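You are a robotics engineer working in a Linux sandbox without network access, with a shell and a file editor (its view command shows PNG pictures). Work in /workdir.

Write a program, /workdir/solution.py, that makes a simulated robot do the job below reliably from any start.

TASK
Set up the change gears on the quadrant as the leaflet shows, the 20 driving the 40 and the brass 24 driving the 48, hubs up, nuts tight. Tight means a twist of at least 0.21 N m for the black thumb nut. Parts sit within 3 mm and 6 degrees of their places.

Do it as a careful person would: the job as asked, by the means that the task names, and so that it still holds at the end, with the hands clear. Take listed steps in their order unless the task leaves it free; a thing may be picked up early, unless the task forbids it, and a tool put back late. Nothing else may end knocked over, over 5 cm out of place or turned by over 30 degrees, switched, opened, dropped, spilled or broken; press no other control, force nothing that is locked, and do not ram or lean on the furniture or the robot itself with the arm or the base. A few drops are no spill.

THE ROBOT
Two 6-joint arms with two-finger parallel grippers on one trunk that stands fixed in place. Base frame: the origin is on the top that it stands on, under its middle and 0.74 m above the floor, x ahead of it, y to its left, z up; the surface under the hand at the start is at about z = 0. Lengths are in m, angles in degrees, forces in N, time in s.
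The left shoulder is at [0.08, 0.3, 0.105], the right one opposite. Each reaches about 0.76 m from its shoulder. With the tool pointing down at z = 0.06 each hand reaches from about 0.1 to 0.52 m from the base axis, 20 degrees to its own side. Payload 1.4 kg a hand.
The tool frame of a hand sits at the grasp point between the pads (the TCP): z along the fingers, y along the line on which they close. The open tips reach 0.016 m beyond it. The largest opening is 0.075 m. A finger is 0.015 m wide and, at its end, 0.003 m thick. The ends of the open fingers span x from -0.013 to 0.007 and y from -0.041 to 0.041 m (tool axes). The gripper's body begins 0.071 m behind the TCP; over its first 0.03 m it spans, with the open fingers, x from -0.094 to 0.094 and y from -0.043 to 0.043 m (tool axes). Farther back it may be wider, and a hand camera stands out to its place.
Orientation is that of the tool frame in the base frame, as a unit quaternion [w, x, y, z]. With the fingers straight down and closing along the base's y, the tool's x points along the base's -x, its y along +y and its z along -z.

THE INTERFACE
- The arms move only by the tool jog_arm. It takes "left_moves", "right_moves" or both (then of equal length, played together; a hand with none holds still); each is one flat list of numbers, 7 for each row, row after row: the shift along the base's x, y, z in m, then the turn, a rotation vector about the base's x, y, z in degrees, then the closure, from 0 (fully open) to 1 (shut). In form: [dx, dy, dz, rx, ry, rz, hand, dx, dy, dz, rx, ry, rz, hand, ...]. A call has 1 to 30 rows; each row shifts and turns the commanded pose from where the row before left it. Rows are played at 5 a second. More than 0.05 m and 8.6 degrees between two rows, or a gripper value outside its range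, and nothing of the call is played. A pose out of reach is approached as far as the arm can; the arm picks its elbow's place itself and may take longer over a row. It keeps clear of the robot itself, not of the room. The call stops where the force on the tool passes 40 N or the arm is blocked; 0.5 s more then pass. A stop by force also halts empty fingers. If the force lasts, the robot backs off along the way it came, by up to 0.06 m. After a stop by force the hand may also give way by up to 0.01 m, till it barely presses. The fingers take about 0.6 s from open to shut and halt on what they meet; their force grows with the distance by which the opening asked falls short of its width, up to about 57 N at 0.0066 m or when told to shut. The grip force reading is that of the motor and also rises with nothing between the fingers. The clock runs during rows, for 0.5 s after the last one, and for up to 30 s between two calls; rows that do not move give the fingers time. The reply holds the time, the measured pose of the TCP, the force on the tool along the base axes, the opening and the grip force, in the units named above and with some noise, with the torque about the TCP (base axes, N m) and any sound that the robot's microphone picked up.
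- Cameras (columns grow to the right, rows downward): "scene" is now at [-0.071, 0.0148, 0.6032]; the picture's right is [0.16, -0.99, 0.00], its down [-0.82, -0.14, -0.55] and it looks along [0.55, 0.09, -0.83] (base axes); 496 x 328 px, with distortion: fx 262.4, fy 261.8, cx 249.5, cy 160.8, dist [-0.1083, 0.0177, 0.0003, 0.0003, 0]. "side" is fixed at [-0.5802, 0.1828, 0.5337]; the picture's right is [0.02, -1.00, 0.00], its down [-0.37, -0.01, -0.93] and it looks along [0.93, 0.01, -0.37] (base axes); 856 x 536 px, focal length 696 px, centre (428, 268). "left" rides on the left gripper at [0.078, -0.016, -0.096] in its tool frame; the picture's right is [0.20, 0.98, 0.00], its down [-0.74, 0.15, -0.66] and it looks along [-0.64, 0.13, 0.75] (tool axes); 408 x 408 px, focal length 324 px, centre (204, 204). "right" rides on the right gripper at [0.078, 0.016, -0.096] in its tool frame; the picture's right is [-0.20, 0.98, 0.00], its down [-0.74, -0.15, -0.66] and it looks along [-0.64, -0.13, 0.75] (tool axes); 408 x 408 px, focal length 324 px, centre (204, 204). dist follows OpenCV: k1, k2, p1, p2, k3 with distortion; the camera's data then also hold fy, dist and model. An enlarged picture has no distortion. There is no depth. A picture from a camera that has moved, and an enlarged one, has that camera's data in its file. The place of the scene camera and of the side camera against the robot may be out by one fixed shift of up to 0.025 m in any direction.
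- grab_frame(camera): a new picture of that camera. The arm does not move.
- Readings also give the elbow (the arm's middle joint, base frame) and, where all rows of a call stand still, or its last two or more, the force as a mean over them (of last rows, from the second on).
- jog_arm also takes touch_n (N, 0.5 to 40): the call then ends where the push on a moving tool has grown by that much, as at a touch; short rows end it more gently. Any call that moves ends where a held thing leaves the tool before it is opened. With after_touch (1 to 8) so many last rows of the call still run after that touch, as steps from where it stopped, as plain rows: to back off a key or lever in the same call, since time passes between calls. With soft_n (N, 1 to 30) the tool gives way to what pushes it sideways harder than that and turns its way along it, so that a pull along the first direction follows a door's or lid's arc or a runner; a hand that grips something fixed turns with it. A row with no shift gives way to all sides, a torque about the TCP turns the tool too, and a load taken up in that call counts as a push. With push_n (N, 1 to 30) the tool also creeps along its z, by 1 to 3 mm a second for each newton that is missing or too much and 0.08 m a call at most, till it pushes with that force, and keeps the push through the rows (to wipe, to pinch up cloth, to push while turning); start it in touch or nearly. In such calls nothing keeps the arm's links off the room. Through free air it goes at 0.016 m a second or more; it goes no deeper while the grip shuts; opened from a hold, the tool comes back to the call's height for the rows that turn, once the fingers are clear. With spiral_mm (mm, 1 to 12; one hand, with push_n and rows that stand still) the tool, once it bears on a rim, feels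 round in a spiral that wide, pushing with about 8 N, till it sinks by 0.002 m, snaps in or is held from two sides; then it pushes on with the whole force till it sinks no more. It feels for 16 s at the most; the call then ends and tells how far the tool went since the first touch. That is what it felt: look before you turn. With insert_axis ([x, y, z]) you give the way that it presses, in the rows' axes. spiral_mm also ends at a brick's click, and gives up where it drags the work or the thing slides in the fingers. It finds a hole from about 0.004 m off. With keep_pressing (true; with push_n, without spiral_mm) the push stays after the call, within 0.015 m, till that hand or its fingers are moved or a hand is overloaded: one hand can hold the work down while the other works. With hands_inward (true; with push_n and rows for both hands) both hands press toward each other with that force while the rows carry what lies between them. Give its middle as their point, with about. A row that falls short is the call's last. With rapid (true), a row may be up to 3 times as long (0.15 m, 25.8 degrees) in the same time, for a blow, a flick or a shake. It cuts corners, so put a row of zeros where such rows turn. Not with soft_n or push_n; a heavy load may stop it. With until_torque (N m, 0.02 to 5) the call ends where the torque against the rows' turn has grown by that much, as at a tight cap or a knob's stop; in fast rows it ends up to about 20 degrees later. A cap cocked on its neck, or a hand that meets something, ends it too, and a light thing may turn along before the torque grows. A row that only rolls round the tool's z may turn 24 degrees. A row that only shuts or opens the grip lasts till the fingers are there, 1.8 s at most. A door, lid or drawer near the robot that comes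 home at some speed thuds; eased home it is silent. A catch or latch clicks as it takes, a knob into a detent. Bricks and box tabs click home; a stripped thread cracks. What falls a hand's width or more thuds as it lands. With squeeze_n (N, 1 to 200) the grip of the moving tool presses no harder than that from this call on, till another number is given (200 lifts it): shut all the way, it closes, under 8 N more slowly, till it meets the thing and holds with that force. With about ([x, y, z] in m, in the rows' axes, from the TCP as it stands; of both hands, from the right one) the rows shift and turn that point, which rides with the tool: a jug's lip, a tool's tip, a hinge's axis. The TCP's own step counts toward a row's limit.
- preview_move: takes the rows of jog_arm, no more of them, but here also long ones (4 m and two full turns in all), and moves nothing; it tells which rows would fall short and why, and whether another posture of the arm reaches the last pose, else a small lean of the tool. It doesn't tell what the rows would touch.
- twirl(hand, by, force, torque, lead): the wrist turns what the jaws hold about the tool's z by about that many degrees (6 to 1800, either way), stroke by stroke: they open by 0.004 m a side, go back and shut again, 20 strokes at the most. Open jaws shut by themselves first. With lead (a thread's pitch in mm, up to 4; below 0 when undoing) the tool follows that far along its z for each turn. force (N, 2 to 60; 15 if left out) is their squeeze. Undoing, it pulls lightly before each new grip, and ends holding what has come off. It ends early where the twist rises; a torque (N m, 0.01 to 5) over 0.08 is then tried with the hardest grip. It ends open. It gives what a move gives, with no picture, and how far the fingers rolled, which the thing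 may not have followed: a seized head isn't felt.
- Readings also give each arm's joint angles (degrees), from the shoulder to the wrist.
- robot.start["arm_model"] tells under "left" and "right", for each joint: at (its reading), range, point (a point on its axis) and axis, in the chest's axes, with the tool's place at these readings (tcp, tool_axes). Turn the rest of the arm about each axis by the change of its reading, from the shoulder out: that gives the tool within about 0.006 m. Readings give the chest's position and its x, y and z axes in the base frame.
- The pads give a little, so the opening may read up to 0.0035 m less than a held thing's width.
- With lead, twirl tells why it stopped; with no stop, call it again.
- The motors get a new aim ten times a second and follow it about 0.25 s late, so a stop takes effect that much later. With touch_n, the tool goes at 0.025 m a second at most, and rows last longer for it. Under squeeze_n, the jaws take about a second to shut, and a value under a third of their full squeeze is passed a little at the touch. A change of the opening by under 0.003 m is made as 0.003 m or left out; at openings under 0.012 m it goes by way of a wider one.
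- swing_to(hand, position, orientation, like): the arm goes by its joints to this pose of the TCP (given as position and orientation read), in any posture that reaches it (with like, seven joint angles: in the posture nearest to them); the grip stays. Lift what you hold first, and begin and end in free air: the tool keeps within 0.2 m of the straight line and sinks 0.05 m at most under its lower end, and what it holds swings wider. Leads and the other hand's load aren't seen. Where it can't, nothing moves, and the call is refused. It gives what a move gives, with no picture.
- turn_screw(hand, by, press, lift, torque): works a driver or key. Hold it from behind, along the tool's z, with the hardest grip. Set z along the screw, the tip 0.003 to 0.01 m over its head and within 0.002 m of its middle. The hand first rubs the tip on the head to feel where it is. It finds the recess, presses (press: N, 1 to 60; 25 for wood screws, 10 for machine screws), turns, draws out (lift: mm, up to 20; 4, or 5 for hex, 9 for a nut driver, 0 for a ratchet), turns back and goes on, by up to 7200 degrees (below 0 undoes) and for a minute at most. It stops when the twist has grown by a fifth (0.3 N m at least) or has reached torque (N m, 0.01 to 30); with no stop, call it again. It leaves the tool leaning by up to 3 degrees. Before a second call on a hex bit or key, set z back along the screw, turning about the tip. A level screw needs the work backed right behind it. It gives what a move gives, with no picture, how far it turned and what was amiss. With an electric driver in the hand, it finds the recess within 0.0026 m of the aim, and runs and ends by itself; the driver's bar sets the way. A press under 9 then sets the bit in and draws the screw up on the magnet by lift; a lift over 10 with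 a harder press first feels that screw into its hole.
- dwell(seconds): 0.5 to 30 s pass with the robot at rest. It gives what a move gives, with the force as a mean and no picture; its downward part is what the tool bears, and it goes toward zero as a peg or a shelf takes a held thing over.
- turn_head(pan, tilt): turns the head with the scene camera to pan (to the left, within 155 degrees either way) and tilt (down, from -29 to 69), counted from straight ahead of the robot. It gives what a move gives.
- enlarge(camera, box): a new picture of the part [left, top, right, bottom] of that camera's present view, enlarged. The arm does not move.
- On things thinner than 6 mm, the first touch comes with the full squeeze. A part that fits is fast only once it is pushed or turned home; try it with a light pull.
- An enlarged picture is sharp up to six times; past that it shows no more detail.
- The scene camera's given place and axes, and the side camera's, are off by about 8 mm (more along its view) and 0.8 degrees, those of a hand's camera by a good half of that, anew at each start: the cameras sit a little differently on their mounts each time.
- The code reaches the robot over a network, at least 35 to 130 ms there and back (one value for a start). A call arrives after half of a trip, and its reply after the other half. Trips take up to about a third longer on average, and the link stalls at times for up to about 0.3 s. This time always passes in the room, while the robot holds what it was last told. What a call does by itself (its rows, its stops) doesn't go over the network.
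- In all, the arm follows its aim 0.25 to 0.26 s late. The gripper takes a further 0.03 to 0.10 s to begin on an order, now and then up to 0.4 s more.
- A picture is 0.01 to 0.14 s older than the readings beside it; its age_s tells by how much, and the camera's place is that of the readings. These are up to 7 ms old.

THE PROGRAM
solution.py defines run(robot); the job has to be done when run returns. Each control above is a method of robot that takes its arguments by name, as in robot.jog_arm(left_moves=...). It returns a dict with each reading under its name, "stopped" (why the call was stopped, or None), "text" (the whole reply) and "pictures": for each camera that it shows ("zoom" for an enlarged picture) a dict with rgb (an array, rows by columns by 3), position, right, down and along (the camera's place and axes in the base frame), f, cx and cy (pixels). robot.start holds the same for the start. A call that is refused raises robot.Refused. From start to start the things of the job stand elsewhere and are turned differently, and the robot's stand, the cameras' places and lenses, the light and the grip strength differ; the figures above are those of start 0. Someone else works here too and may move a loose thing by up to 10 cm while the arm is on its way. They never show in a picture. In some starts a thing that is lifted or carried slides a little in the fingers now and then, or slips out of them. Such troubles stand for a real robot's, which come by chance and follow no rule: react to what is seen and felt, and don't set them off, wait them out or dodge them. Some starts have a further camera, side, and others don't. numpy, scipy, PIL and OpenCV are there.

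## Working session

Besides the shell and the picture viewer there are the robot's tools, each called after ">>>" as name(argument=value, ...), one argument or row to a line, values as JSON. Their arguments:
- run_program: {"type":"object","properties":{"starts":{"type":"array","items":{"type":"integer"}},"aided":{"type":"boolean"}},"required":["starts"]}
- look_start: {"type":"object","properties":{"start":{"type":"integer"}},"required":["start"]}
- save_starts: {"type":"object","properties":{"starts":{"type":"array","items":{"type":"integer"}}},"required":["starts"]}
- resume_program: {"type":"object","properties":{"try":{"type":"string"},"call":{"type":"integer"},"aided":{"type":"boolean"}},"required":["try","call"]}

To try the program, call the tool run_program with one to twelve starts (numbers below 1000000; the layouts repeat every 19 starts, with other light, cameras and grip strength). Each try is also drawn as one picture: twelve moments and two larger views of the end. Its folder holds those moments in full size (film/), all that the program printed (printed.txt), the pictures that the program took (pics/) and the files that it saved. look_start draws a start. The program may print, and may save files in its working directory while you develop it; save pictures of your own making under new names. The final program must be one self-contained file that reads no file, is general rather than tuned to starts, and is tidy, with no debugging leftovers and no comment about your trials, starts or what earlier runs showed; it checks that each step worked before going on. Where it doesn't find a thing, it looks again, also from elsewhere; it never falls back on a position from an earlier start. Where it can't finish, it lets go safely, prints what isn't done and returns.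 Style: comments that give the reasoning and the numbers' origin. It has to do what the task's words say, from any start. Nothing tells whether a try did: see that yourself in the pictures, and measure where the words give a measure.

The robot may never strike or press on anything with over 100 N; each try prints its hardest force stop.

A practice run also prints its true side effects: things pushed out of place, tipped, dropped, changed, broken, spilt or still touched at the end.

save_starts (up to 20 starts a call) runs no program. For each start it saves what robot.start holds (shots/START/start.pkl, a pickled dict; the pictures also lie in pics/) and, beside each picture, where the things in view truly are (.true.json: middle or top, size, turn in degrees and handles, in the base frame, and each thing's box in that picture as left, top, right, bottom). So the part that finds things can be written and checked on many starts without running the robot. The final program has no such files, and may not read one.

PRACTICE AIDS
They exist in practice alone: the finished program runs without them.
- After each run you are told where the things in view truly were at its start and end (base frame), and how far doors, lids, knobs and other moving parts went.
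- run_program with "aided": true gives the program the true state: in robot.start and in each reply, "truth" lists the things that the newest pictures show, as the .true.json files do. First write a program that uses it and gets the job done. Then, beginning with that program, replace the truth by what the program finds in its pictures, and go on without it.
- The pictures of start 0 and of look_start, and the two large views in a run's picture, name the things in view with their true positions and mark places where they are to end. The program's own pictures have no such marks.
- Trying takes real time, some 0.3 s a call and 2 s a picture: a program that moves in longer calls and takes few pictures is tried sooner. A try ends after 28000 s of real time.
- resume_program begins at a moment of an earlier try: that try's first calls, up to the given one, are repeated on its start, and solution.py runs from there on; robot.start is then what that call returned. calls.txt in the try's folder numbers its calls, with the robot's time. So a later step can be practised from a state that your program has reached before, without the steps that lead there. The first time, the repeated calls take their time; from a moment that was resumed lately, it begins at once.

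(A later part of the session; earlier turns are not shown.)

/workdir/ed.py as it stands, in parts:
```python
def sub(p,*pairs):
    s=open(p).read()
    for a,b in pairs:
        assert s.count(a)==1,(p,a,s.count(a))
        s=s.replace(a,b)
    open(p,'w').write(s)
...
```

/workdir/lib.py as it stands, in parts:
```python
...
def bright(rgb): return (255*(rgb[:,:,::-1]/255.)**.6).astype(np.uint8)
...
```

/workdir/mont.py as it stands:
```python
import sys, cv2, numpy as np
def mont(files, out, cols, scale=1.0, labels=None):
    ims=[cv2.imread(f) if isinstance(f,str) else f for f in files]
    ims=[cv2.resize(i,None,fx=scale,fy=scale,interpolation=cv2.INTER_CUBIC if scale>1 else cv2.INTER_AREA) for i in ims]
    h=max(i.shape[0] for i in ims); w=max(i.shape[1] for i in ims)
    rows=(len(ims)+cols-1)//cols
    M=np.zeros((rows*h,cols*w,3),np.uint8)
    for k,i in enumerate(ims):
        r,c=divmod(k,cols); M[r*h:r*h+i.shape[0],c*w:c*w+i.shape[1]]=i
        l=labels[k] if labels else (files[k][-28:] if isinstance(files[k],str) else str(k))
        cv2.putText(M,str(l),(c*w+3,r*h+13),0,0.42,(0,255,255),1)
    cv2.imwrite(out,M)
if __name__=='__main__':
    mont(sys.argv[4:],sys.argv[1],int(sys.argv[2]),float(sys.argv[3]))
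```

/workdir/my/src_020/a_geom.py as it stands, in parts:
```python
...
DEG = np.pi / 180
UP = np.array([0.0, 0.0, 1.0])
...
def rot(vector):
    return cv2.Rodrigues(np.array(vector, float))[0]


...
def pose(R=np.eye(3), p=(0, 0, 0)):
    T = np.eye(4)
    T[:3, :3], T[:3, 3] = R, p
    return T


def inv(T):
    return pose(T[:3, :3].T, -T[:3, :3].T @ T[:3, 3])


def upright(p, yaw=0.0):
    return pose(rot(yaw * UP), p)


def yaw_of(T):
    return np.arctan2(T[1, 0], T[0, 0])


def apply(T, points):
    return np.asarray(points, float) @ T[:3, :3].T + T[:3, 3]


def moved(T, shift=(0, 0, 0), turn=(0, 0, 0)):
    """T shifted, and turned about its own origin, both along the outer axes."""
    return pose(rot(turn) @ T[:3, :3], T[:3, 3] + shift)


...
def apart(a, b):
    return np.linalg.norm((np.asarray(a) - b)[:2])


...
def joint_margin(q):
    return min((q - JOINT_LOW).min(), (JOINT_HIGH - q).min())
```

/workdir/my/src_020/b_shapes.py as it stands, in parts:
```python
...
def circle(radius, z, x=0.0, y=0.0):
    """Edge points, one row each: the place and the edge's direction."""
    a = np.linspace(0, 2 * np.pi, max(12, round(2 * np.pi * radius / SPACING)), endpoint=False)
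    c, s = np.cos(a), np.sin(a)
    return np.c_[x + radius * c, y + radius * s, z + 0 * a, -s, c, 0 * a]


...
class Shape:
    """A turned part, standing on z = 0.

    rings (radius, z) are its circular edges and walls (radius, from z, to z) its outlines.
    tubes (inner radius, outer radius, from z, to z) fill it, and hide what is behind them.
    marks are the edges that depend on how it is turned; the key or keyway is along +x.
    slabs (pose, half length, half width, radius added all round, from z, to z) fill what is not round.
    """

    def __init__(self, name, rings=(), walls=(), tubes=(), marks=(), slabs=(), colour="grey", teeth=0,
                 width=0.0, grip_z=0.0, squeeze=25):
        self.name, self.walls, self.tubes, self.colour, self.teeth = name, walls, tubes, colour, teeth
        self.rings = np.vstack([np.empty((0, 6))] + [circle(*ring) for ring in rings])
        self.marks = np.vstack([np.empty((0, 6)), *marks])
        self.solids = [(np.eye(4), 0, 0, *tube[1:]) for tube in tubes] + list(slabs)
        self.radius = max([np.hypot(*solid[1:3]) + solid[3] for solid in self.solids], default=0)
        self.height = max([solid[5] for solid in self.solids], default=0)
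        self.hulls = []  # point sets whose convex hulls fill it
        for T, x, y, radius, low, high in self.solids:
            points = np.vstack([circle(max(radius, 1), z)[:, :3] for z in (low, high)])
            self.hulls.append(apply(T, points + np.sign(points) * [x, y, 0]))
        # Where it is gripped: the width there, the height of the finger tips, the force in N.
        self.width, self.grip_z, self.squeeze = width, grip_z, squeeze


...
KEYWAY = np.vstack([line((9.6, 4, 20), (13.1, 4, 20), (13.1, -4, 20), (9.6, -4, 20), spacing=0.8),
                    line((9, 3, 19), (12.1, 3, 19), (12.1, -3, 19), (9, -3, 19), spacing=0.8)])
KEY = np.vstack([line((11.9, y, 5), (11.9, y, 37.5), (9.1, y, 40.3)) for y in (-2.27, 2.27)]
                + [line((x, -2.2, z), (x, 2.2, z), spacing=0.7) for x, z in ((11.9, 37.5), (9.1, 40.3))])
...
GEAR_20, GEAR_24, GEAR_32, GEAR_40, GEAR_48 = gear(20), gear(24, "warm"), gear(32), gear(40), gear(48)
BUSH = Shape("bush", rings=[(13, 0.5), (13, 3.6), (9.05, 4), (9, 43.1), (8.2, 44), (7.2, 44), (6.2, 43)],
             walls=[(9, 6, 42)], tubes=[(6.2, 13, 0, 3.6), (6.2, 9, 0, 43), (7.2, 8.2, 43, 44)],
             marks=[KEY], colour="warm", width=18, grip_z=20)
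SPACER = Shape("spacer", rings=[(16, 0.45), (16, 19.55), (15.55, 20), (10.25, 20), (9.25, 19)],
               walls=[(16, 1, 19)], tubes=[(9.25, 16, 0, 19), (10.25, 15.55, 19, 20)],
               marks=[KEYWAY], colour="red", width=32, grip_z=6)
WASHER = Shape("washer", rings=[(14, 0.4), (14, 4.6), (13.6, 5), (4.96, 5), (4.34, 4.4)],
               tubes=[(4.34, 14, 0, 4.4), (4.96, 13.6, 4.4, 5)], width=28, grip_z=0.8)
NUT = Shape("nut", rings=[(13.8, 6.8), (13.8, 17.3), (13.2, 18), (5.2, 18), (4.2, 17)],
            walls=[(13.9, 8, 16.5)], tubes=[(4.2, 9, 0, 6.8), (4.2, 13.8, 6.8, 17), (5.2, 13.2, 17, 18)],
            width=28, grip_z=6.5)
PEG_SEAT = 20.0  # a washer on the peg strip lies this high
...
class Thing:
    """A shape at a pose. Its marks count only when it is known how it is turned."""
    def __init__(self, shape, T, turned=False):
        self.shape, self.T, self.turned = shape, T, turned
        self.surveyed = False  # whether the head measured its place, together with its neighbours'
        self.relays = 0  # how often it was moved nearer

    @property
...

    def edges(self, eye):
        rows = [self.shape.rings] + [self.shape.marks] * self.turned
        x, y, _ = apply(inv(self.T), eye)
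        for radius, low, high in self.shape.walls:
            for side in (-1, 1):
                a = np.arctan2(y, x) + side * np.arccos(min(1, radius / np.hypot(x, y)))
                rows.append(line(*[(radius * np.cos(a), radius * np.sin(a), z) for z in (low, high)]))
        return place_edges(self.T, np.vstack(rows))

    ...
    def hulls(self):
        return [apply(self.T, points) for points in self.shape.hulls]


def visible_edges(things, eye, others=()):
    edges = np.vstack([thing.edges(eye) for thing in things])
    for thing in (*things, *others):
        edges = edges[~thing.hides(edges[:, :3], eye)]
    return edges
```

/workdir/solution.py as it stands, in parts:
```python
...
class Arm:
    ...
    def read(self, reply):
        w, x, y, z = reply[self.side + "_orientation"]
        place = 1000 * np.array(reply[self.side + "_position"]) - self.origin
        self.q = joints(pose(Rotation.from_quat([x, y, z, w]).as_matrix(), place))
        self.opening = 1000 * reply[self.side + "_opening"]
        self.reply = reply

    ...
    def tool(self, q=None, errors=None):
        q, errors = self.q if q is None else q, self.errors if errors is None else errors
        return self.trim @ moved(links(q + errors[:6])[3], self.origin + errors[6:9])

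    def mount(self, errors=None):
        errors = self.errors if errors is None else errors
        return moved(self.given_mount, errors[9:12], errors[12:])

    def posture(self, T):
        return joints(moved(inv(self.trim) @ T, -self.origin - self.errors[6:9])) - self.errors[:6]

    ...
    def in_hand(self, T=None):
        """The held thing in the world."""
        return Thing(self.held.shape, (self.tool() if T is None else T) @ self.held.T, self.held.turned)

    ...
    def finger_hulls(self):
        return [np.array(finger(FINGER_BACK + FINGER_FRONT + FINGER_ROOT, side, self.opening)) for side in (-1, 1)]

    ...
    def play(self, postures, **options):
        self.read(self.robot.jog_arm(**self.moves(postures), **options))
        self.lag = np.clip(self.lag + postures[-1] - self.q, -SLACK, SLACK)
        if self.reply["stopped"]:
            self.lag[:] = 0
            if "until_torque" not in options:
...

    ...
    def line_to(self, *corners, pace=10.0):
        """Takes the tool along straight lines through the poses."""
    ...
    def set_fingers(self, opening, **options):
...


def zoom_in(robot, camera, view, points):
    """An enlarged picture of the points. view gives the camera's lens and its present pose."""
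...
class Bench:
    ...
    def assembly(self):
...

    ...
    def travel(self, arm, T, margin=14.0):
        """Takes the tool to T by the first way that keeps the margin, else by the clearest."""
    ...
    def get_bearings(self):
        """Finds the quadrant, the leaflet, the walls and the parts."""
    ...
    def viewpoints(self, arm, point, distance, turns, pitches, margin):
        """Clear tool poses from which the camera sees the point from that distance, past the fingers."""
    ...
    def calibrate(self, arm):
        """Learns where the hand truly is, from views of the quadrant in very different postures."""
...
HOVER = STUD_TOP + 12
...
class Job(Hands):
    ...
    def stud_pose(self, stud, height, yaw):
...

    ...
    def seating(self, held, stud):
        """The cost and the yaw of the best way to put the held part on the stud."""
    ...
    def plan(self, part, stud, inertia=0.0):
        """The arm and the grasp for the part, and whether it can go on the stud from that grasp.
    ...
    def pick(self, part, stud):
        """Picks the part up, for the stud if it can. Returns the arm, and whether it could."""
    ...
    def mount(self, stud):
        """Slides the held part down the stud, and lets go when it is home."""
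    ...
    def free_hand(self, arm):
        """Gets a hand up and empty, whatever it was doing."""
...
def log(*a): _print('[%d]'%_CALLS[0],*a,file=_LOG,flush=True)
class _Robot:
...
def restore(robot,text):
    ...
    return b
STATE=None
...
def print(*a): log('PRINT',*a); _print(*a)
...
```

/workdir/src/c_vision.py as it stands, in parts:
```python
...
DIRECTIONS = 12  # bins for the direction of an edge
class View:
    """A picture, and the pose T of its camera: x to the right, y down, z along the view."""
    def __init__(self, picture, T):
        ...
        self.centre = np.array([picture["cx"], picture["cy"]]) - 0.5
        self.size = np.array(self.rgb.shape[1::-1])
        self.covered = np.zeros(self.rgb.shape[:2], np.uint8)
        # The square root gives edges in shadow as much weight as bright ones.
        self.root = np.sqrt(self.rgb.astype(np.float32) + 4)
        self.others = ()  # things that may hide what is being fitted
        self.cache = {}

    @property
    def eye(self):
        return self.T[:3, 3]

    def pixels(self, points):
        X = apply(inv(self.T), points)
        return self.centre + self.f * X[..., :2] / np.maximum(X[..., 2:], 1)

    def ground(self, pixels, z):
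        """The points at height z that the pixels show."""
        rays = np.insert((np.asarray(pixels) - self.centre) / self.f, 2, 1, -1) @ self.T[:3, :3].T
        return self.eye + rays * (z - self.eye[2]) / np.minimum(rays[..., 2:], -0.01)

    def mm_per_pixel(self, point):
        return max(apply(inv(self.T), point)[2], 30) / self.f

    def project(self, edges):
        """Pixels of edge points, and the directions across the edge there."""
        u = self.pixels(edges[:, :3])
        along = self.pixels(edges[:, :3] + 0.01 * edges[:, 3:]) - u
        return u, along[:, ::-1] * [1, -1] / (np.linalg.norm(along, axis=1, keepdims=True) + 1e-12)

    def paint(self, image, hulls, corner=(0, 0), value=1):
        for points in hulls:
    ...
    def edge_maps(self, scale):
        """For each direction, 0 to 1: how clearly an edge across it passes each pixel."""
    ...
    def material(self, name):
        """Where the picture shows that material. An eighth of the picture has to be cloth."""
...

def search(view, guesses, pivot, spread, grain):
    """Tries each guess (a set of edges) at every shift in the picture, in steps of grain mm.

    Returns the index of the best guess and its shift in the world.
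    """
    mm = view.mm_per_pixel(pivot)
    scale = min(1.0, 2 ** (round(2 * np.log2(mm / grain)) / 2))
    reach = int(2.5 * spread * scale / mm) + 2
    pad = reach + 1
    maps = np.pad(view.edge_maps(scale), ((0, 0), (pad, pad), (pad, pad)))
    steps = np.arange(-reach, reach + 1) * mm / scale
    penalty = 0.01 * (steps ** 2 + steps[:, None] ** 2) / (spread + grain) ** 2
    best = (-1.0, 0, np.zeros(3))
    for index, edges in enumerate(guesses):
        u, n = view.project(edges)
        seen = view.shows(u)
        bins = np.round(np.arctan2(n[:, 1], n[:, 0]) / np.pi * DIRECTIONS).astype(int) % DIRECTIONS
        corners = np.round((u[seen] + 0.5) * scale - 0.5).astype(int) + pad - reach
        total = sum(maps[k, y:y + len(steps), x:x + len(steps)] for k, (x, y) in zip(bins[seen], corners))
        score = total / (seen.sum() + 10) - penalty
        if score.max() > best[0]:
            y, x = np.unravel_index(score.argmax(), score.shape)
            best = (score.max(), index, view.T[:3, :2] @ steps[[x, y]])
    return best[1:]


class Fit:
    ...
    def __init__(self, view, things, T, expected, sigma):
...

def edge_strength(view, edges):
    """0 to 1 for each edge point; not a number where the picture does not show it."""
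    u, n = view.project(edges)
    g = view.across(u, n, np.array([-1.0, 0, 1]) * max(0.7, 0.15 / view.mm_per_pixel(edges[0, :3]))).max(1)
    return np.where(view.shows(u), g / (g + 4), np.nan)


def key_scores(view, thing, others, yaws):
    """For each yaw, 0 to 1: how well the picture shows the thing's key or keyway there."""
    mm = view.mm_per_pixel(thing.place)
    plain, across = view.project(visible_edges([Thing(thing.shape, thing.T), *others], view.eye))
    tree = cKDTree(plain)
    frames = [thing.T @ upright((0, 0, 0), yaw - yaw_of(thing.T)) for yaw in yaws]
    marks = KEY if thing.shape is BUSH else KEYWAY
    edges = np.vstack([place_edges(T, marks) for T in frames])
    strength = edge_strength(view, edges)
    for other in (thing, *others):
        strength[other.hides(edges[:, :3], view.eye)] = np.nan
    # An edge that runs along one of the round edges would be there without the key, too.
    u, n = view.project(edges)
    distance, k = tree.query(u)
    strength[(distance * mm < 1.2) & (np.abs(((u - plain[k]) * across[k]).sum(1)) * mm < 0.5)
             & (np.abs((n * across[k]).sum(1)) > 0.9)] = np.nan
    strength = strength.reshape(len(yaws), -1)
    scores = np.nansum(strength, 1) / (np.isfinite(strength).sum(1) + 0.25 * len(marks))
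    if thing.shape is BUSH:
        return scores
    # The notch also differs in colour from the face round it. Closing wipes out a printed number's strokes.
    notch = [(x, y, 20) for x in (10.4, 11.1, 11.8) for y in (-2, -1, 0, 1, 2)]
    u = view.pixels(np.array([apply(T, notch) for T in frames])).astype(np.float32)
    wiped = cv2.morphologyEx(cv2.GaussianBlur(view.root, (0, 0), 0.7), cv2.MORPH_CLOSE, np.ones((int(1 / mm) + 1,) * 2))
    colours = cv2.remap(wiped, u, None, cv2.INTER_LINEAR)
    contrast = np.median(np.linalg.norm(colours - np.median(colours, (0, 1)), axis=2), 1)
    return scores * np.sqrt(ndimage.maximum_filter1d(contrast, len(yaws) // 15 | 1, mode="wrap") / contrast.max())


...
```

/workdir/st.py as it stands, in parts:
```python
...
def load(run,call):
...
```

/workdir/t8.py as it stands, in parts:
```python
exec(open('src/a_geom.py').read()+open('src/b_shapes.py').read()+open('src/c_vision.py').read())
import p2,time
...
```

View /workdir/runs/022_start170/film.png

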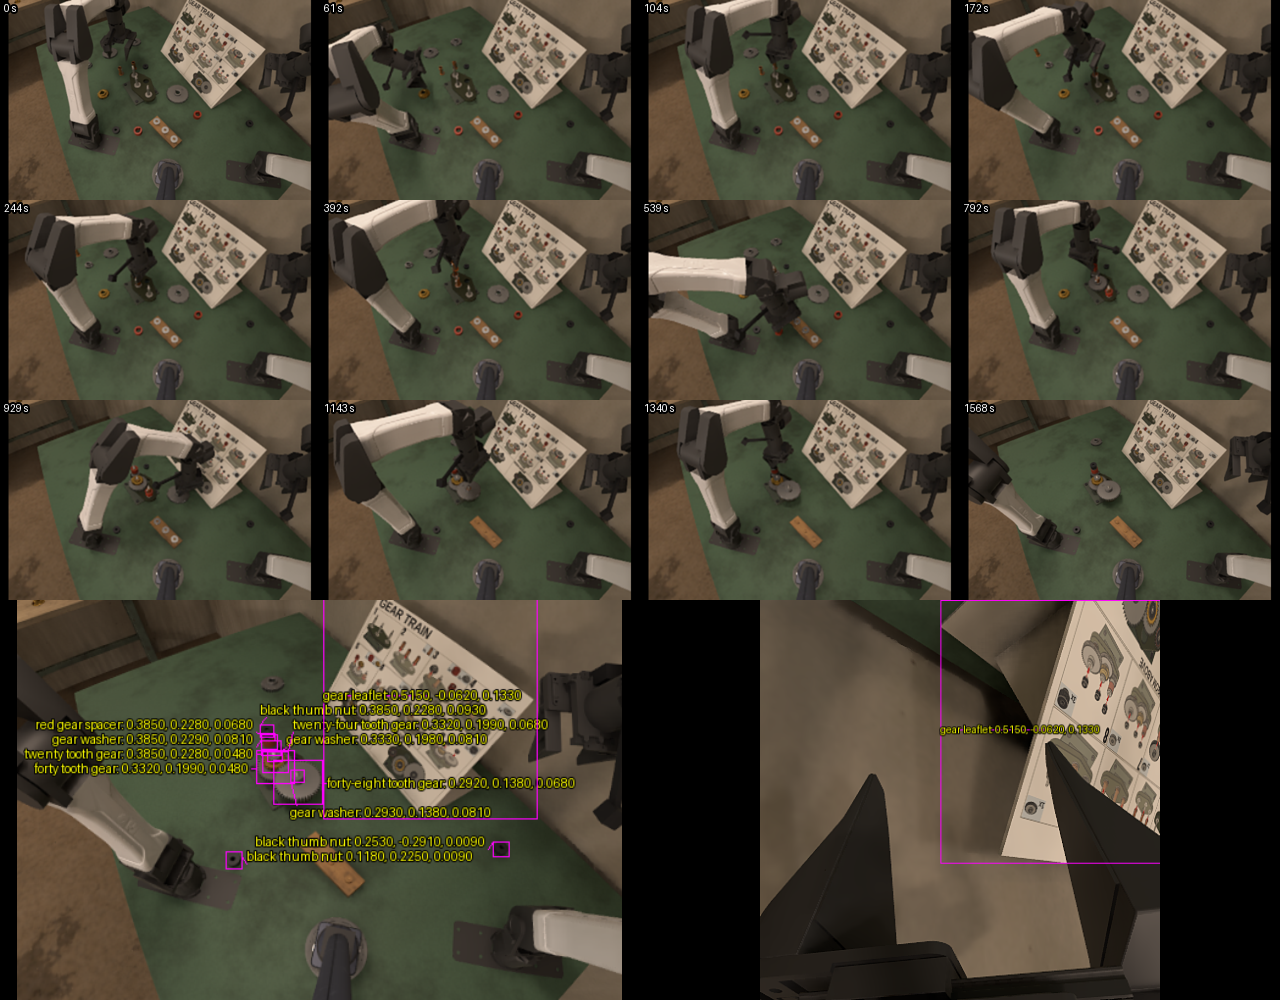

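```bash
cd /workdir; cp -r src my/src_022; cat > /tmp/e1.py <<'E'
from ed import *
sub('src/a_geom.py',
('''def apply(T, points):''','''def spun(T, yaw):
    """T turned about its own z to that yaw."""
    return T @ upright((0, 0, 0), yaw - yaw_of(T))


def turn_onto(a, b):
    """The shortest turn that takes the direction a to b."""
    axis = np.cross(a, b)
    sine = np.linalg.norm(axis)
    return np.arctan2(sine, np.dot(a, b)) * (axis / sine if sine > 1e-9 else np.array([1.0, 0, 0]))


def apply(T, points):'''))
sub('src/b_shapes.py',
('''    rings (radius, z) are its circular edges and walls (radius, from z, to z) its outlines.
''','''    rings (radius, z) are its circular edges and walls (radius, from z, to z) its outlines.
    underside are the rings that only show when it has fallen over.
'''),
('''    def __init__(self, name, rings=(), walls=(), tubes=(), marks=(), slabs=(), colour="grey", teeth=0,
                 width=0.0, grip_z=0.0, squeeze=25):''','''    def __init__(self, name, rings=(), underside=(), walls=(), tubes=(), marks=(), slabs=(), colour="grey", teeth=0,
                 width=0.0, grip_z=0.0, waist=0.0, squeeze=25):'''),
('''        self.rings = np.vstack([np.empty((0, 6))] + [circle(*ring) for ring in rings])
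''','''        self.rings, self.underside = (np.vstack([np.empty((0, 6))] + [circle(*ring) for ring in group])
                                      for group in (rings, underside))
'''),
('''        # Where it is gripped: the width there, the height of the finger tips, the force in N.
        self.width, self.grip_z, self.squeeze = width, grip_z, squeeze''',
'''        # Where it is gripped: the width there, the height of the finger tips, the force in N.
        self.width, self.grip_z, self.squeeze = width, grip_z, squeeze
        self.waist = waist  # where along its axis it is gripped when it lies on its side'''),
('''             marks=[KEY], colour="warm", width=18, grip_z=20)''','''             underside=[(12.5, 0), (7.2, 0), (6.2, 1)], marks=[KEY], colour="warm", width=18, grip_z=20, waist=28)'''),
('''               marks=[KEYWAY], colour="red", width=32, grip_z=6)''','''               underside=[(15.55, 0), (10.25, 0), (9.25, 1)], marks=[KEYWAY], colour="red", width=32, grip_z=6, waist=12)'''),
('''               tubes=[(4.34, 14, 0, 4.4), (4.96, 13.6, 4.4, 5)], width=28, grip_z=0.8)''','''               tubes=[(4.34, 14, 0, 4.4), (4.96, 13.6, 4.4, 5)], underside=[(13.6, 0), (4.96, 0), (4.34, 0.6)],
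               width=28, grip_z=0.8, waist=2.5)'''),
('''            width=28, grip_z=6.5)''','''            underside=[(13.2, 6.6), (9, 6.6), (9, 0.3), (5.2, 0), (4.2, 1)], width=28, grip_z=6.5, waist=12)'''),
('''        self.relays = 0  # how often it was moved nearer
''','''        self.fallen = False  # whether it may be tilted, or lie on something
        self.relays = 0  # how often it was moved nearer
'''),
('''    def edges(self, eye):
        rows = [self.shape.rings] + [self.shape.marks] * self.turned
        x, y, _ = apply(inv(self.T), eye)
''','''    @property
    def middle(self):
        return apply(self.T, UP * self.shape.height / 2)

    @property
    def bottom(self):
        return np.vstack(self.hulls())[:, 2].min()

    @property
    def toppled(self):
        return self.T[2, 2] < np.cos(40 * DEG)

    def edges(self, eye):
        x, y, z = apply(inv(self.T), eye)
        rows = [self.shape.rings] + [self.shape.marks] * self.turned + [self.shape.underside] * int(z < 0)
'''),
('''def visible_edges(''','''def resting(shape, turn):
    """The pose of a part that is turned so, with its middle over the origin and its lowest point on the table."""
    thing = Thing(shape, pose(rot(turn)))
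    return moved(thing.T, -np.r_[thing.middle[:2], thing.bottom])


def visible_edges('''))

sub('src/c_vision.py',
('''    pad = reach + 1
    maps = np.pad(view.edge_maps(scale), ((0, 0), (pad, pad), (pad, pad)))
''','''    slide = slider(view.edge_maps(scale), scale, reach)
'''),
('''        bins = np.round(np.arctan2(n[:, 1], n[:, 0]) / np.pi * DIRECTIONS).astype(int) % DIRECTIONS
        corners = np.round((u[seen] + 0.5) * scale - 0.5).astype(int) + pad - reach
        total = sum(maps[k, y:y + len(steps), x:x + len(steps)] for k, (x, y) in zip(bins[seen], corners))
        score = total / (seen.sum() + 10) - penalty
''','''        score = slide(u[seen], n[seen]) - penalty
'''),
('''def search(view,''','''def slider(maps, scale, reach):
    """A function that gives the mean of the edge maps under some pixels, for each shift by up to reach."""
    maps, side = np.pad(maps, ((0, 0), (reach + 1,) * 2, (reach + 1,) * 2)), 2 * reach + 1

    def slide(pixels, normals):
        bins = np.round(np.arctan2(normals[:, 1], normals[:, 0]) / np.pi * DIRECTIONS).astype(int) % DIRECTIONS
        corners = np.round((pixels + 0.5) * scale - 0.5).astype(int) + 1
        return sum(maps[k, y:y + side, x:x + side] for k, (x, y) in zip(bins, corners)) / (len(pixels) + 10)

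    return slide


def search(view,'''),
('''def edge_strength(''','''def fallen_guesses(view, shape, near, heights):
    """The likeliest poses of a part that lies any way round, within 80 mm of near and at one of the heights."""
    pixel = np.clip(view.pixels(near), 0.2 * view.size, 0.8 * view.size)
    mm = view.mm_per_pixel(near)
    scale = min(1.0, mm / 1.2)
    reach = int(min(80 / mm, 120) * scale)
    maps = view.edge_maps(scale)
    # Edges only count next to the part's own colour.
    own = cv2.dilate(view.material(shape.colour), np.ones((5, 5))) & (view.covered == 0)
    slide = slider(maps * cv2.resize(np.float32(own), maps.shape[:0:-1]), scale, reach)
    # 400 axes on a spiral lie about 10 degrees apart.
    z, a = np.linspace(1, -1, 400), np.arange(400) * 137.5 * DEG
    axes = np.c_[np.sqrt(1 - z * z) * np.cos(a), np.sqrt(1 - z * z) * np.sin(a), z]
    lowest = np.cos(45 * DEG) if shape.teeth else -0.1 if shape in (SPACER, WASHER) else -1
    guesses, scores = [], []
    for height, axis in itertools.product(heights, axes[z >= lowest]):
        R = rot(turn_onto(UP, axis))
        T = pose(R, view.ground(pixel, height) - R[:, 2] * shape.height / 2)
        u, n = view.project(visible_edges([Thing(shape, T)], view.eye))
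        inside = ((u > 0) & (u < view.size - 1)).all(1)
        guesses.append(T)
        scores.append(np.float32(slide(u[inside], n[inside])))
    best, index = np.max(scores, 0), np.argmax(scores, 0)
    found = []
    for y, x in sorted(np.argwhere(best >= ndimage.maximum_filter(best, 9)), key=lambda at: -best[tuple(at)])[:6]:
        rays = [view.ground(pixel + step, near[2]) - view.eye for step in (0, (np.array([x, y]) - reach) / scale)]
        found.append(pose(rot(turn_onto(*rays)), view.eye) @ moved(guesses[index[y, x]], -view.eye))
    return found


def edge_strength('''),
('''    frames = [thing.T @ upright((0, 0, 0), yaw - yaw_of(thing.T)) for yaw in yaws]''','''    frames = [spun(thing.T, yaw) for yaw in yaws]'''))
E
python3 /tmp/e1.py; cat > exp9.py <<'E'
# data: drop parts and photograph them
def run(robot):
    robot=_Robot(robot); rng=np.random.default_rng()
    data=[]
    try:
        if STATE: b=restore(robot,STATE)
        else:
            b=Job(robot); b.get_bearings(); b.calibrate(b.left)
        for p in b.loose+b.assembly(): p.fallen=False
        arm=b.left
        parts=[p for p in b.loose if p.shape is not GEAR_32]; rng.shuffle(parts); parts.sort(key=lambda p:p.shape.teeth>30)
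        for part in parts:
            try:
                if part not in b.loose or b.plan(part,None)[0] is not arm: continue
                b.pick(part,None)
                stud=rng.choice(list('ABC')); held=arm.held
                held.turned=False; key=Job.key; Job.key=lambda *a:None
                cost,yaw=b.seating(Thing(held.shape if held.shape is not NUT else WASHER,held.T),stud); Job.key=key
                T=b.stud_pose(stud,HOVER,yaw)@inv(held.T)
                if cost==np.inf or joint_margin(arm.posture(T))<0: T=arm.tool()
                way=rng.normal(0,1,3)*(1,1,0); way/=np.linalg.norm(way); d=rng.choice([4,15,40,90]) if not STATE else rng.choice([3,6,20,40])
                T=moved(T,way*d); b.travel(arm,T)
                at=arm.in_hand().middle
                arm.closure=float(1-(held.shape.width+6)/75); arm.held=None
                arm.line_to(moved(T,rng.normal(0,1,3)*(d/2,d/2,0)),pace=15) if d>10 and joint_margin(arm.posture(T))>6*DEG else arm.play([arm.q]*3)
                arm.set_fingers(75)
                for turn in (0,-75,75):
                    spot=np.r_[at[:2],30]
                    post=next(b.viewpoints(arm,spot,230,[turn*DEG],(0,8,16,25,35),15),None)
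                    if post is None: continue
                    b.travel(arm,post); r=robot.grab_frame(camera='left'); pic=r['pictures']['left']; truth=r.get('truth')
                    v=View(pic,arm.tool()@arm.mount()); z=zoom_in(robot,'left',v,np.array([spot+55*e for e in (*np.eye(3)[:2],*-np.eye(3)[:2])]))
                    data.append(dict(shape=held.shape.name,at=at,wide=pic,zoom=z,T=v.T,fingers=[apply(arm.tool(),h) for h in arm.finger_hulls()],known=[(t.shape.name,t.T,t.turned) for t in b.assembly()+b.loose],truth=truth))
                    _pickle.dump(data,open('drops.pkl','wb'))
            except Trouble as e:
                log('TROUBLE',e); b.free_hand(arm)
    except Exception: log(_tb.format_exc())
E
./mk.sh exp9.py; python3 -c "
exec(open('solution.py').read()); print(resting(BUSH,(0,1.66,0)).round(1), resting(NUT,(3.14,0,0)).round(1))"; rm -f log.txt
```

```text
[[ -0.1   0.    1.  -21.9]
 [  0.    1.    0.    0. ]
 [ -1.    0.   -0.1  13.3]
 [  0.    0.    0.    1. ]] [[ 1.  0.  0.  0.]
 [ 0. -1. -0.  0.]
 [ 0.  0. -1. 18.]
 [ 0.  0.  0.  1.]]
```

>>> run_program(
  starts=[171,174,175,177],
  aided=true,
)

```text
start 171: the program ran to its end; ended at 903 s after 429 calls; force stops 0; side effects: gt washer2 on the floor; picture: runs/023_start171/film.png
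truly, at the start (base frame, m): keyed bush middle [0.324, 0.422, 0.022], turned -97.0 degrees; gear washer middle [0.242, -0.023, 0.023], turned -142.0 degrees; keyed bush middle [0.4, 0.309, 0.022], turned 38.0 degrees; gear washer middle [0.204, -0.053, 0.023], turned -142.0 degrees; keyed bush middle [0.333, 0.273, 0.022], turned 61.0 degrees; gear washer middle [0.167, -0.083, 0.023], turned -142.0 degrees; twenty tooth gear middle [0.574, 0.445, 0.01], turned 73.0 degrees; forty tooth gear middle [0.496, 0.365, 0.01], turned 119.0 degrees; twenty-four tooth gear middle [0.517, 0.132, 0.01], turned 42.0 degrees; forty-eight tooth gear middle [0.325, -0.085, 0.01], turned -126.0 degrees; red gear spacer middle [0.179, -0.182, 0.01], turned -141.0 degrees; red gear spacer middle [0.449, 0.045, 0.01], turned -76.0 degrees; black thumb nut middle [0.287, 0.034, 0.009], turned 21.0 degrees; black thumb nut middle [0.395, -0.002, 0.009], turned -144.0 degrees; black thumb nut middle [0.252, -0.162, 0.009], turned 41.0 degrees; peg strip middle [0.204, -0.053, 0.012], turned -142.0 degrees
truly, at the end (base frame, m): keyed bush middle [0.527, 0.253, 0.011], turned -143.0 degrees; gear washer middle [0.431, 0.098, 0.003], turned -57.0 degrees; keyed bush middle [0.441, 0.228, 0.022], turned 12.0 degrees; gear washer middle [0.266, 0.115, 0.003], turned -120.0 degrees; keyed bush middle [0.306, 0.306, 0.011], turned 34.0 degrees; gear washer middle [1.647, 0.862, -0.737], turned -95.0 degrees; twenty tooth gear middle [0.408, 0.154, 0.041], turned 28.0 degrees; forty tooth gear middle [0.329, 0.102, 0.064], turned 74.0 degrees; twenty-four tooth gear middle [0.33, 0.103, 0.044], turned 33.0 degrees; forty-eight tooth gear middle [0.41, 0.295, 0.01], turned -95.0 degrees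; red gear spacer middle [0.351, 0.261, 0.01], turned -90.0 degrees; red gear spacer middle [0.342, 0.305, 0.016], turned 158.0 degrees; black thumb nut middle [0.442, 0.06, 0.012], turned -90.0 degrees; black thumb nut middle [0.475, 0.271, 0.009], turned -85.0 degrees; black thumb nut middle [0.395, 0.192, 0.04], turned 41.0 degrees; peg strip middle [0.204, -0.053, 0.012], turned -142.0 degrees

start 174: the program ran to its end; ended at 799 s after 389 calls; force stops 0; side effects: gt nut0 on the floor; picture: runs/023_start174/film.png
truly, at the start (base frame, m): keyed bush middle [0.473, 0.496, 0.022], turned 160.0 degrees; gear washer middle [0.317, 0.069, 0.023], turned -138.0 degrees; keyed bush middle [0.459, 0.358, 0.022], turned 55.0 degrees; gear washer middle [0.281, 0.037, 0.023], turned -138.0 degrees; keyed bush middle [0.617, 0.23, 0.022], turned -178.0 degrees; gear washer middle [0.246, 0.005, 0.023], turned -138.0 degrees; twenty tooth gear middle [0.28, 0.388, 0.01], turned 43.0 degrees; forty tooth gear middle [0.667, 0.462, 0.01], turned -76.0 degrees; twenty-four tooth gear middle [0.534, 0.16, 0.01], turned 7.0 degrees; forty-eight tooth gear middle [0.345, -0.055, 0.01], turned -129.0 degrees; red gear spacer middle [0.278, 0.168, 0.01], turned -67.0 degrees; red gear spacer middle [0.253, -0.248, 0.01], turned -137.0 degrees; black thumb nut middle [0.332, 0.271, 0.009], turned -129.0 degrees; black thumb nut middle [0.082, -0.042, 0.009], turned 137.0 degrees; black thumb nut middle [0.151, 0.17, 0.009], turned 10.0 degrees; peg strip middle [0.281, 0.037, 0.012], turned -138.0 degrees
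truly, at the end (base frame, m): keyed bush middle [0.364, 0.137, 0.056], turned 123.0 degrees; gear washer middle [0.532, 0.08, 0.003], turned 84.0 degrees; keyed bush middle [0.534, 0.174, 0.011], turned 21.0 degrees; gear washer middle [0.433, 0.203, 0.034], turned -14.0 degrees; keyed bush middle [0.276, 0.174, 0.011], turned -160.0 degrees; gear washer middle [0.432, 0.174, 0.034], turned -96.0 degrees; twenty tooth gear middle [0.385, 0.161, 0.045], turned -14.0 degrees; forty tooth gear middle [0.507, 0.503, 0.01], turned 151.0 degrees; twenty-four tooth gear middle [0.403, 0.201, 0.045], turned 19.0 degrees; forty-eight tooth gear middle [0.294, 0.21, 0.022], turned -158.0 degrees; red gear spacer middle [0.251, 0.167, 0.01], turned -59.0 degrees; red gear spacer middle [0.253, -0.248, 0.01], turned -137.0 degrees; black thumb nut middle [-1.486, 0.032, -0.726], turned 116.0 degrees; black thumb nut middle [0.082, -0.042, 0.009], turned 137.0 degrees; black thumb nut middle [0.183, 0.257, 0.009], turned 0.0 degrees; peg strip middle [0.281, 0.037, 0.012], turned -138.0 degrees

start 175: the program ran to its end; ended at 946 s after 455 calls; force stops 0; side effects: none; picture: runs/023_start175/film.png
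truly, at the start (base frame, m): keyed bush middle [0.468, 0.292, 0.022], turned -71.0 degrees; gear washer middle [0.19, 0.038, 0.023], turned -146.0 degrees; keyed bush middle [0.577, 0.525, 0.022], turned -73.0 degrees; gear washer middle [0.151, 0.011, 0.023], turned -146.0 degrees; keyed bush middle [0.444, 0.513, 0.022], turned -32.0 degrees; gear washer middle [0.111, -0.016, 0.023], turned -146.0 degrees; twenty tooth gear middle [0.519, 0.335, 0.01], turned -23.0 degrees; forty tooth gear middle [0.692, 0.46, 0.01], turned -30.0 degrees; twenty-four tooth gear middle [0.58, 0.41, 0.01], turned -153.0 degrees; forty-eight tooth gear middle [0.319, -0.069, 0.01], turned 130.0 degrees; red gear spacer middle [0.242, 0.12, 0.01], turned -105.0 degrees; red gear spacer middle [0.316, -0.27, 0.01], turned -8.0 degrees; black thumb nut middle [0.258, 0.192, 0.009], turned -83.0 degrees; black thumb nut middle [0.5, 0.092, 0.009], turned -110.0 degrees; black thumb nut middle [0.236, -0.12, 0.009], turned -90.0 degrees; peg strip middle [0.151, 0.011, 0.012], turned -146.0 degrees
truly, at the end (base frame, m):

start 177: the program ran to its end; ended at 1020 s after 488 calls; force stops 0; side effects: none; picture: runs/023_start177/film.png
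truly, at the start (base frame, m): keyed bush middle [0.33, 0.271, 0.022], turned -42.0 degrees; gear washer middle [0.25, 0.004, 0.023], turned -132.0 degrees; keyed bush middle [0.511, 0.29, 0.022], turned 158.0 degrees; gear washer middle [0.218, -0.031, 0.023], turned -132.0 degrees; keyed bush middle [0.607, 0.235, 0.022], turned 24.0 degrees; gear washer middle [0.186, -0.067, 0.023], turned -132.0 degrees; twenty tooth gear middle [0.441, 0.599, 0.01], turned -154.0 degrees; forty tooth gear middle [0.234, 0.246, 0.01], turned -65.0 degrees; twenty-four tooth gear middle [0.526, 0.094, 0.01], turned -32.0 degrees; forty-eight tooth gear middle [0.379, -0.019, 0.01], turned 115.0 degrees; red gear spacer middle [0.343, -0.199, 0.01], turned -23.0 degrees; red gear spacer middle [0.257, -0.097, 0.01], turned 84.0 degrees; black thumb nut middle [0.16, 0.029, 0.009], turned -13.0 degrees; black thumb nut middle [0.195, 0.111, 0.009], turned -5.0 degrees; black thumb nut middle [0.289, 0.159, 0.009], turned -113.0 degrees; peg strip middle [0.218, -0.031, 0.012], turned -132.0 degrees
truly, at the end (base frame, m): keyed bush middle [0.443, 0.078, 0.012], turned -87.0 degrees; gear washer middle [0.52, 0.26, 0.003], turned -59.0 degrees; keyed bush middle [0.285, 0.117, 0.011], turned 112.0 degrees; gear washer middle [0.384, 0.17, 0.034], turned -72.0 degrees; keyed bush middle [0.403, 0.198, 0.081], turned 14.0 degrees; gear washer middle [0.427, 0.194, 0.035], turned -121.0 degrees; twenty tooth gear middle [0.287, 0.057, 0.01], turned 104.0 degrees; forty tooth gear middle [0.363, 0.252, 0.025], turned -103.0 degrees; twenty-four tooth gear middle [0.532, 0.06, 0.01], turned 101.0 degrees; forty-eight tooth gear middle [0.456, 0.256, 0.05], turned 171.0 degrees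; red gear spacer middle [0.405, 0.196, 0.049], turned 44.0 degrees; red gear spacer middle [0.31, 0.628, 0.016], turned -84.0 degrees; black thumb nut middle [0.394, 0.053, 0.009], turned 31.0 degrees; black thumb nut middle [0.448, 0.194, 0.043], turned -125.0 degrees; black thumb nut middle [0.51, 0.225, 0.009], turned 130.0 degrees; peg strip middle [0.218, -0.031, 0.012], turned -132.0 degrees
```

```bash
cd /workdir; cat > t20.py <<'E'
from lib import *
import sys
def load_drops(runs):
    D=[]
    for r in runs:
        for k,d in enumerate(pickle.load(open(f'runs/{r}/drops.pkl','rb'))):
            d['id']=f'{r[-3:]}.{k}'; D.append(d)
    return D
if __name__=='__main__':
    D=load_drops(['023_start171','023_start174','023_start175','023_start177'])
    print(len(D)); print(type(D[0]['truth']), str(D[0]['truth'])[:700])
    ims=[bright(d['zoom']['rgb']) for d in D[::3]][:24]
    mont(ims,'my/m.png',6,0.75,[d['id']+d['shape'] for d in D[::3]][:24])
E
python3 t20.py
```

```text
154
<class 'list'> [{'name': 'keyed bush', 'centre': [0.324, 0.422, 0.022], 'size': [0.026, 0.026, 0.044], 'yaw': -97.0, 'tilt': 0, 'foot_top_z': [0.0, 0.044]}, {'name': 'gear washer', 'centre': [0.242, -0.023, 0.023], 'size': [0.028, 0.028, 0.005], 'yaw': -142.0, 'tilt': 0, 'foot_top_z': [0.02, 0.025]}, {'name': 'keyed bush', 'centre': [0.4, 0.309, 0.022], 'size': [0.026, 0.026, 0.044], 'yaw': 38.0, 'tilt': 0, 'foot_top_z': [0.0, 0.044]}, {'name': 'gear washer', 'centre': [0.204, -0.053, 0.023], 'size': [0.028, 0.028, 0.005], 'yaw': -142.0, 'tilt': 0, 'foot_top_z': [0.02, 0.025]}, {'name': 'keyed bush', 'centre': [0.333, 0.273, 0.022], 'size': [0.026, 0.026, 0.044], 'yaw': 61.0, 'tilt': 0, 'foot_top_z': [0.0,
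```

View /workdir/my/m.png

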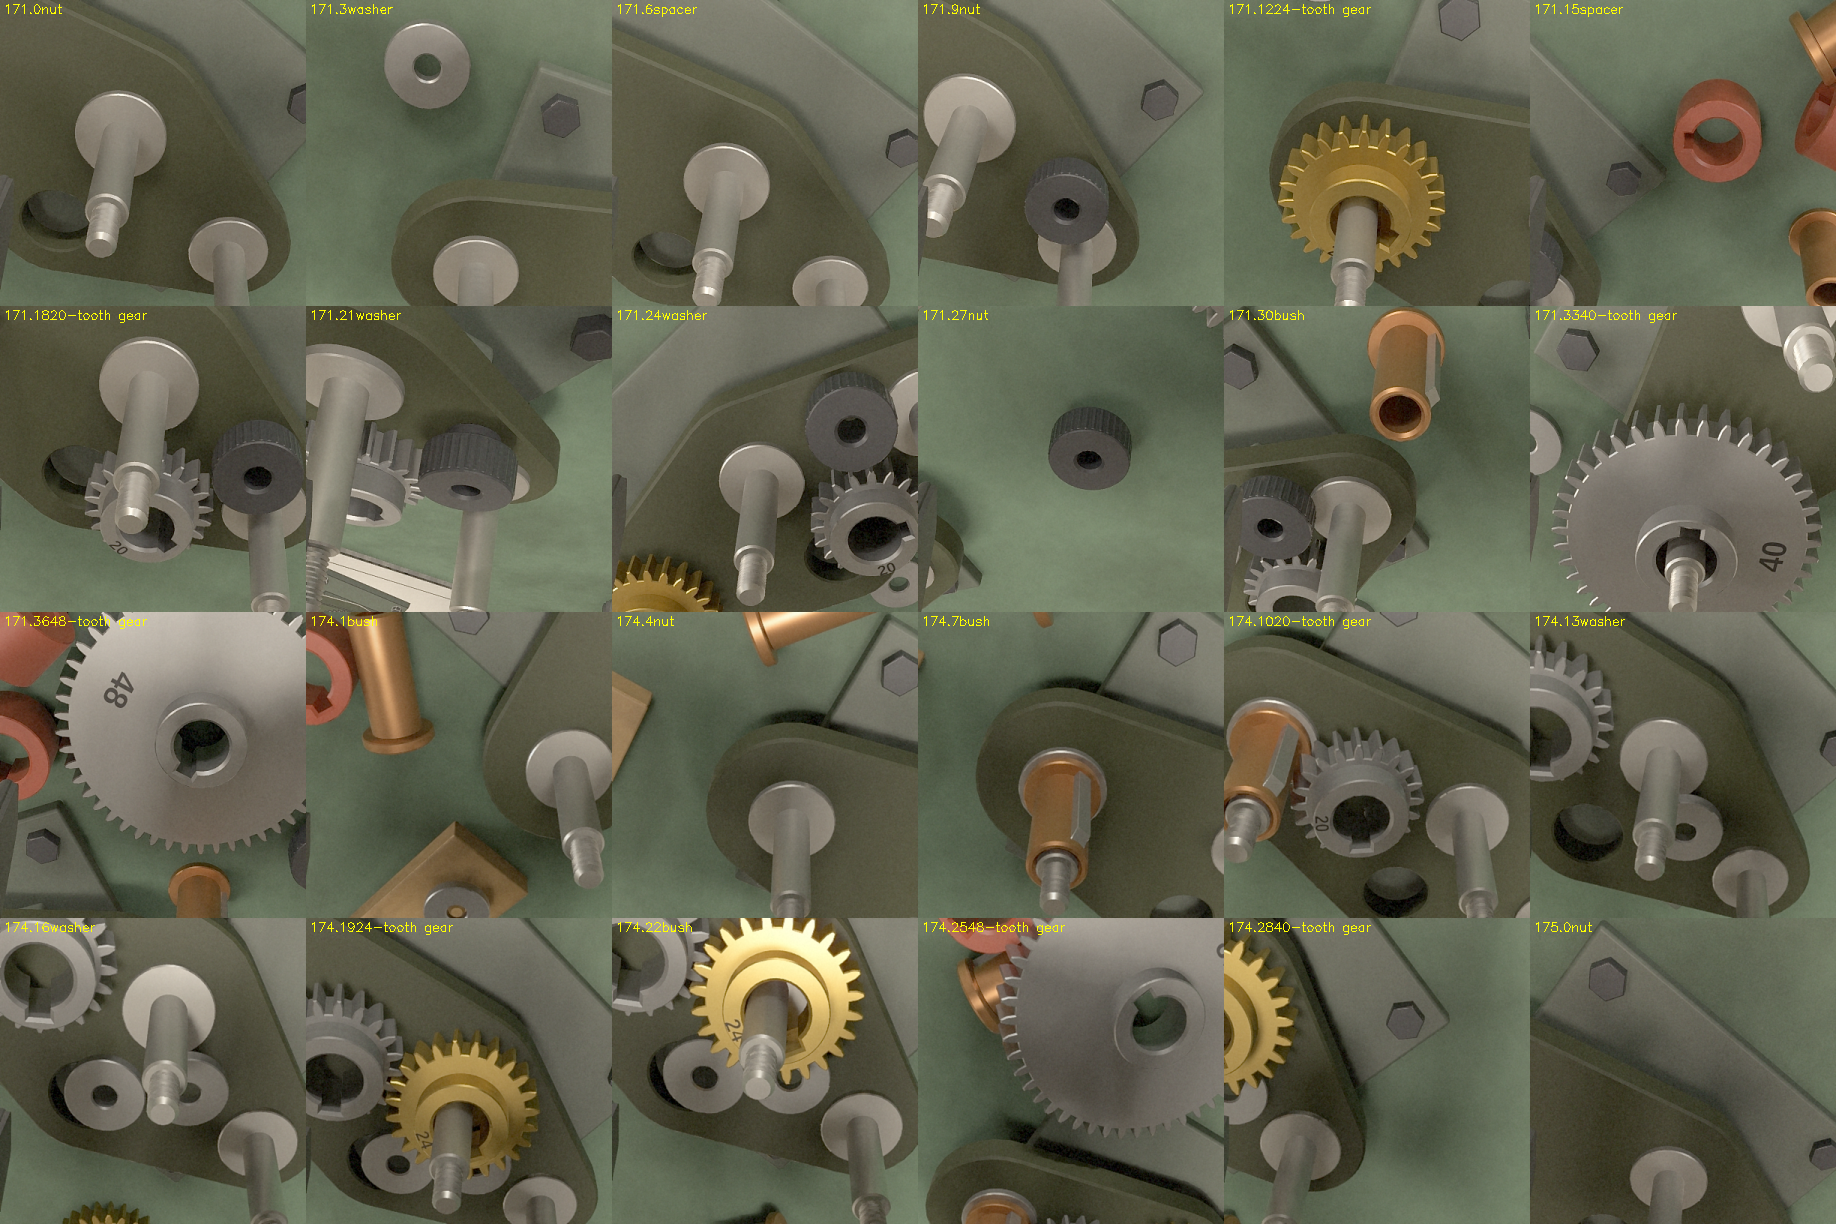

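```bash
cd /workdir; cat > t21.py <<'E'
from t20 import *
D=load_drops(['023_start171','023_start174','023_start175','023_start177'])
last=None;seen=set()
for d in D:
    key=(d['id'][:3],tuple(d['at'].round()))
    if key in seen: continue
    seen.add(key)
    c=[t for t in d['truth'] if K.get(t['name']) is SH[d['shape']]]
    if not c: print(d['id'],d['shape'],'none'); continue
    t=min(c,key=lambda t:apart(1000*np.array(t['centre']),d['at']))
    print(d['id'],d['shape'][:3],'d%.0f z%.0f tilt %s'%(apart(1000*np.array(t['centre']),d['at']),t['centre'][2]*1000,t['tilt']),end=' | ')
print([len(d['truth']) for d in D[::9]], [t for t in D[20]['truth'] if t['tilt']>20][:1])
E
python3 t21.py
```

```text
171.0 nut d136 z12 tilt 47 | 171.3 was d24 z3 tilt 180 | 171.6 spa d116 z16 tilt 90 | 171.9 nut d18 z40 tilt 0 | 171.12 24- d17 z44 tilt 0 | 171.15 spa d5 z10 tilt 0 | 171.18 20- d15 z41 tilt 0 | 171.21 was d176 z3 tilt 180 | 171.23 was d101 z3 tilt 0 | 171.26 nut d16 z9 tilt 0 | 171.29 bus d24 z22 tilt 0 | 171.32 40- d17 z64 tilt 0 | 171.35 48- d13 z10 tilt 0 | 174.0 bus d23 z12 tilt 93 | 174.3 was d84 z3 tilt 180 | 174.4 nut d198 z9 tilt 0 | 174.7 bus d23 z56 tilt 0 | 174.10 20- d28 z45 tilt 10 | 174.13 was d29 z35 tilt 173 | 174.16 was d11 z35 tilt 174 | 174.19 24- d23 z45 tilt 4 | 174.22 bus d104 z11 tilt 96 | 174.25 48- d21 z22 tilt 15 | 174.28 40- d238 z10 tilt 180 | 175.0 nut d115 z9 tilt 0 | 175.3 was d25 z15 tilt 161 | 175.6 bus d152 z11 tilt 96 | 175.9 bus d133 z11 tilt 96 | 175.12 was d8 z11 tilt 0 | 175.15 nut d7 z40 tilt 0 | 175.18 bus d8 z22 tilt 0 | 175.19 was d63 z15 tilt 161 | 175.22 20- d35 z41 tilt 180 | 175.25 spa d88 z16 tilt 90 | 175.28 24-tooth gear none
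175.31 nut none
175.34 40-tooth gear none
175.37 48-tooth gear none
177.0 was d47 z3 tilt 0 | 177.3 was d2 z35 tilt 173 | 177.6 spa d16 z47 tilt 11 | 177.9 20- d103 z10 tilt 0 | 177.12 nut d13 z9 tilt 0 | 177.15 nut d17 z44 tilt 161 | 177.18 24- d91 z10 tilt 180 | 177.21 nut d33 z9 tilt 180 | 177.24 bus d109 z12 tilt 93 | 177.27 was d13 z34 tilt 0 | 177.30 bus d13 z82 tilt 2 | 177.33 spa d24 z47 tilt 13 | 177.36 bus d68 z82 tilt 2 | 177.39 40- d28 z25 tilt 23 | 177.42 48- d19 z50 tilt 72 | [16, 16, 16, 16, 16, 16, 16, 16, 16, 16, 16, 0, 0, 16, 16, 16, 16, 16] [{'name': 'gear washer', 'centre': [0.266, 0.115, 0.003], 'size': [0.028, 0.028, 0.005], 'yaw': -120.0, 'tilt': 180, 'foot_top_z': [0.0, 0.005]}]
```

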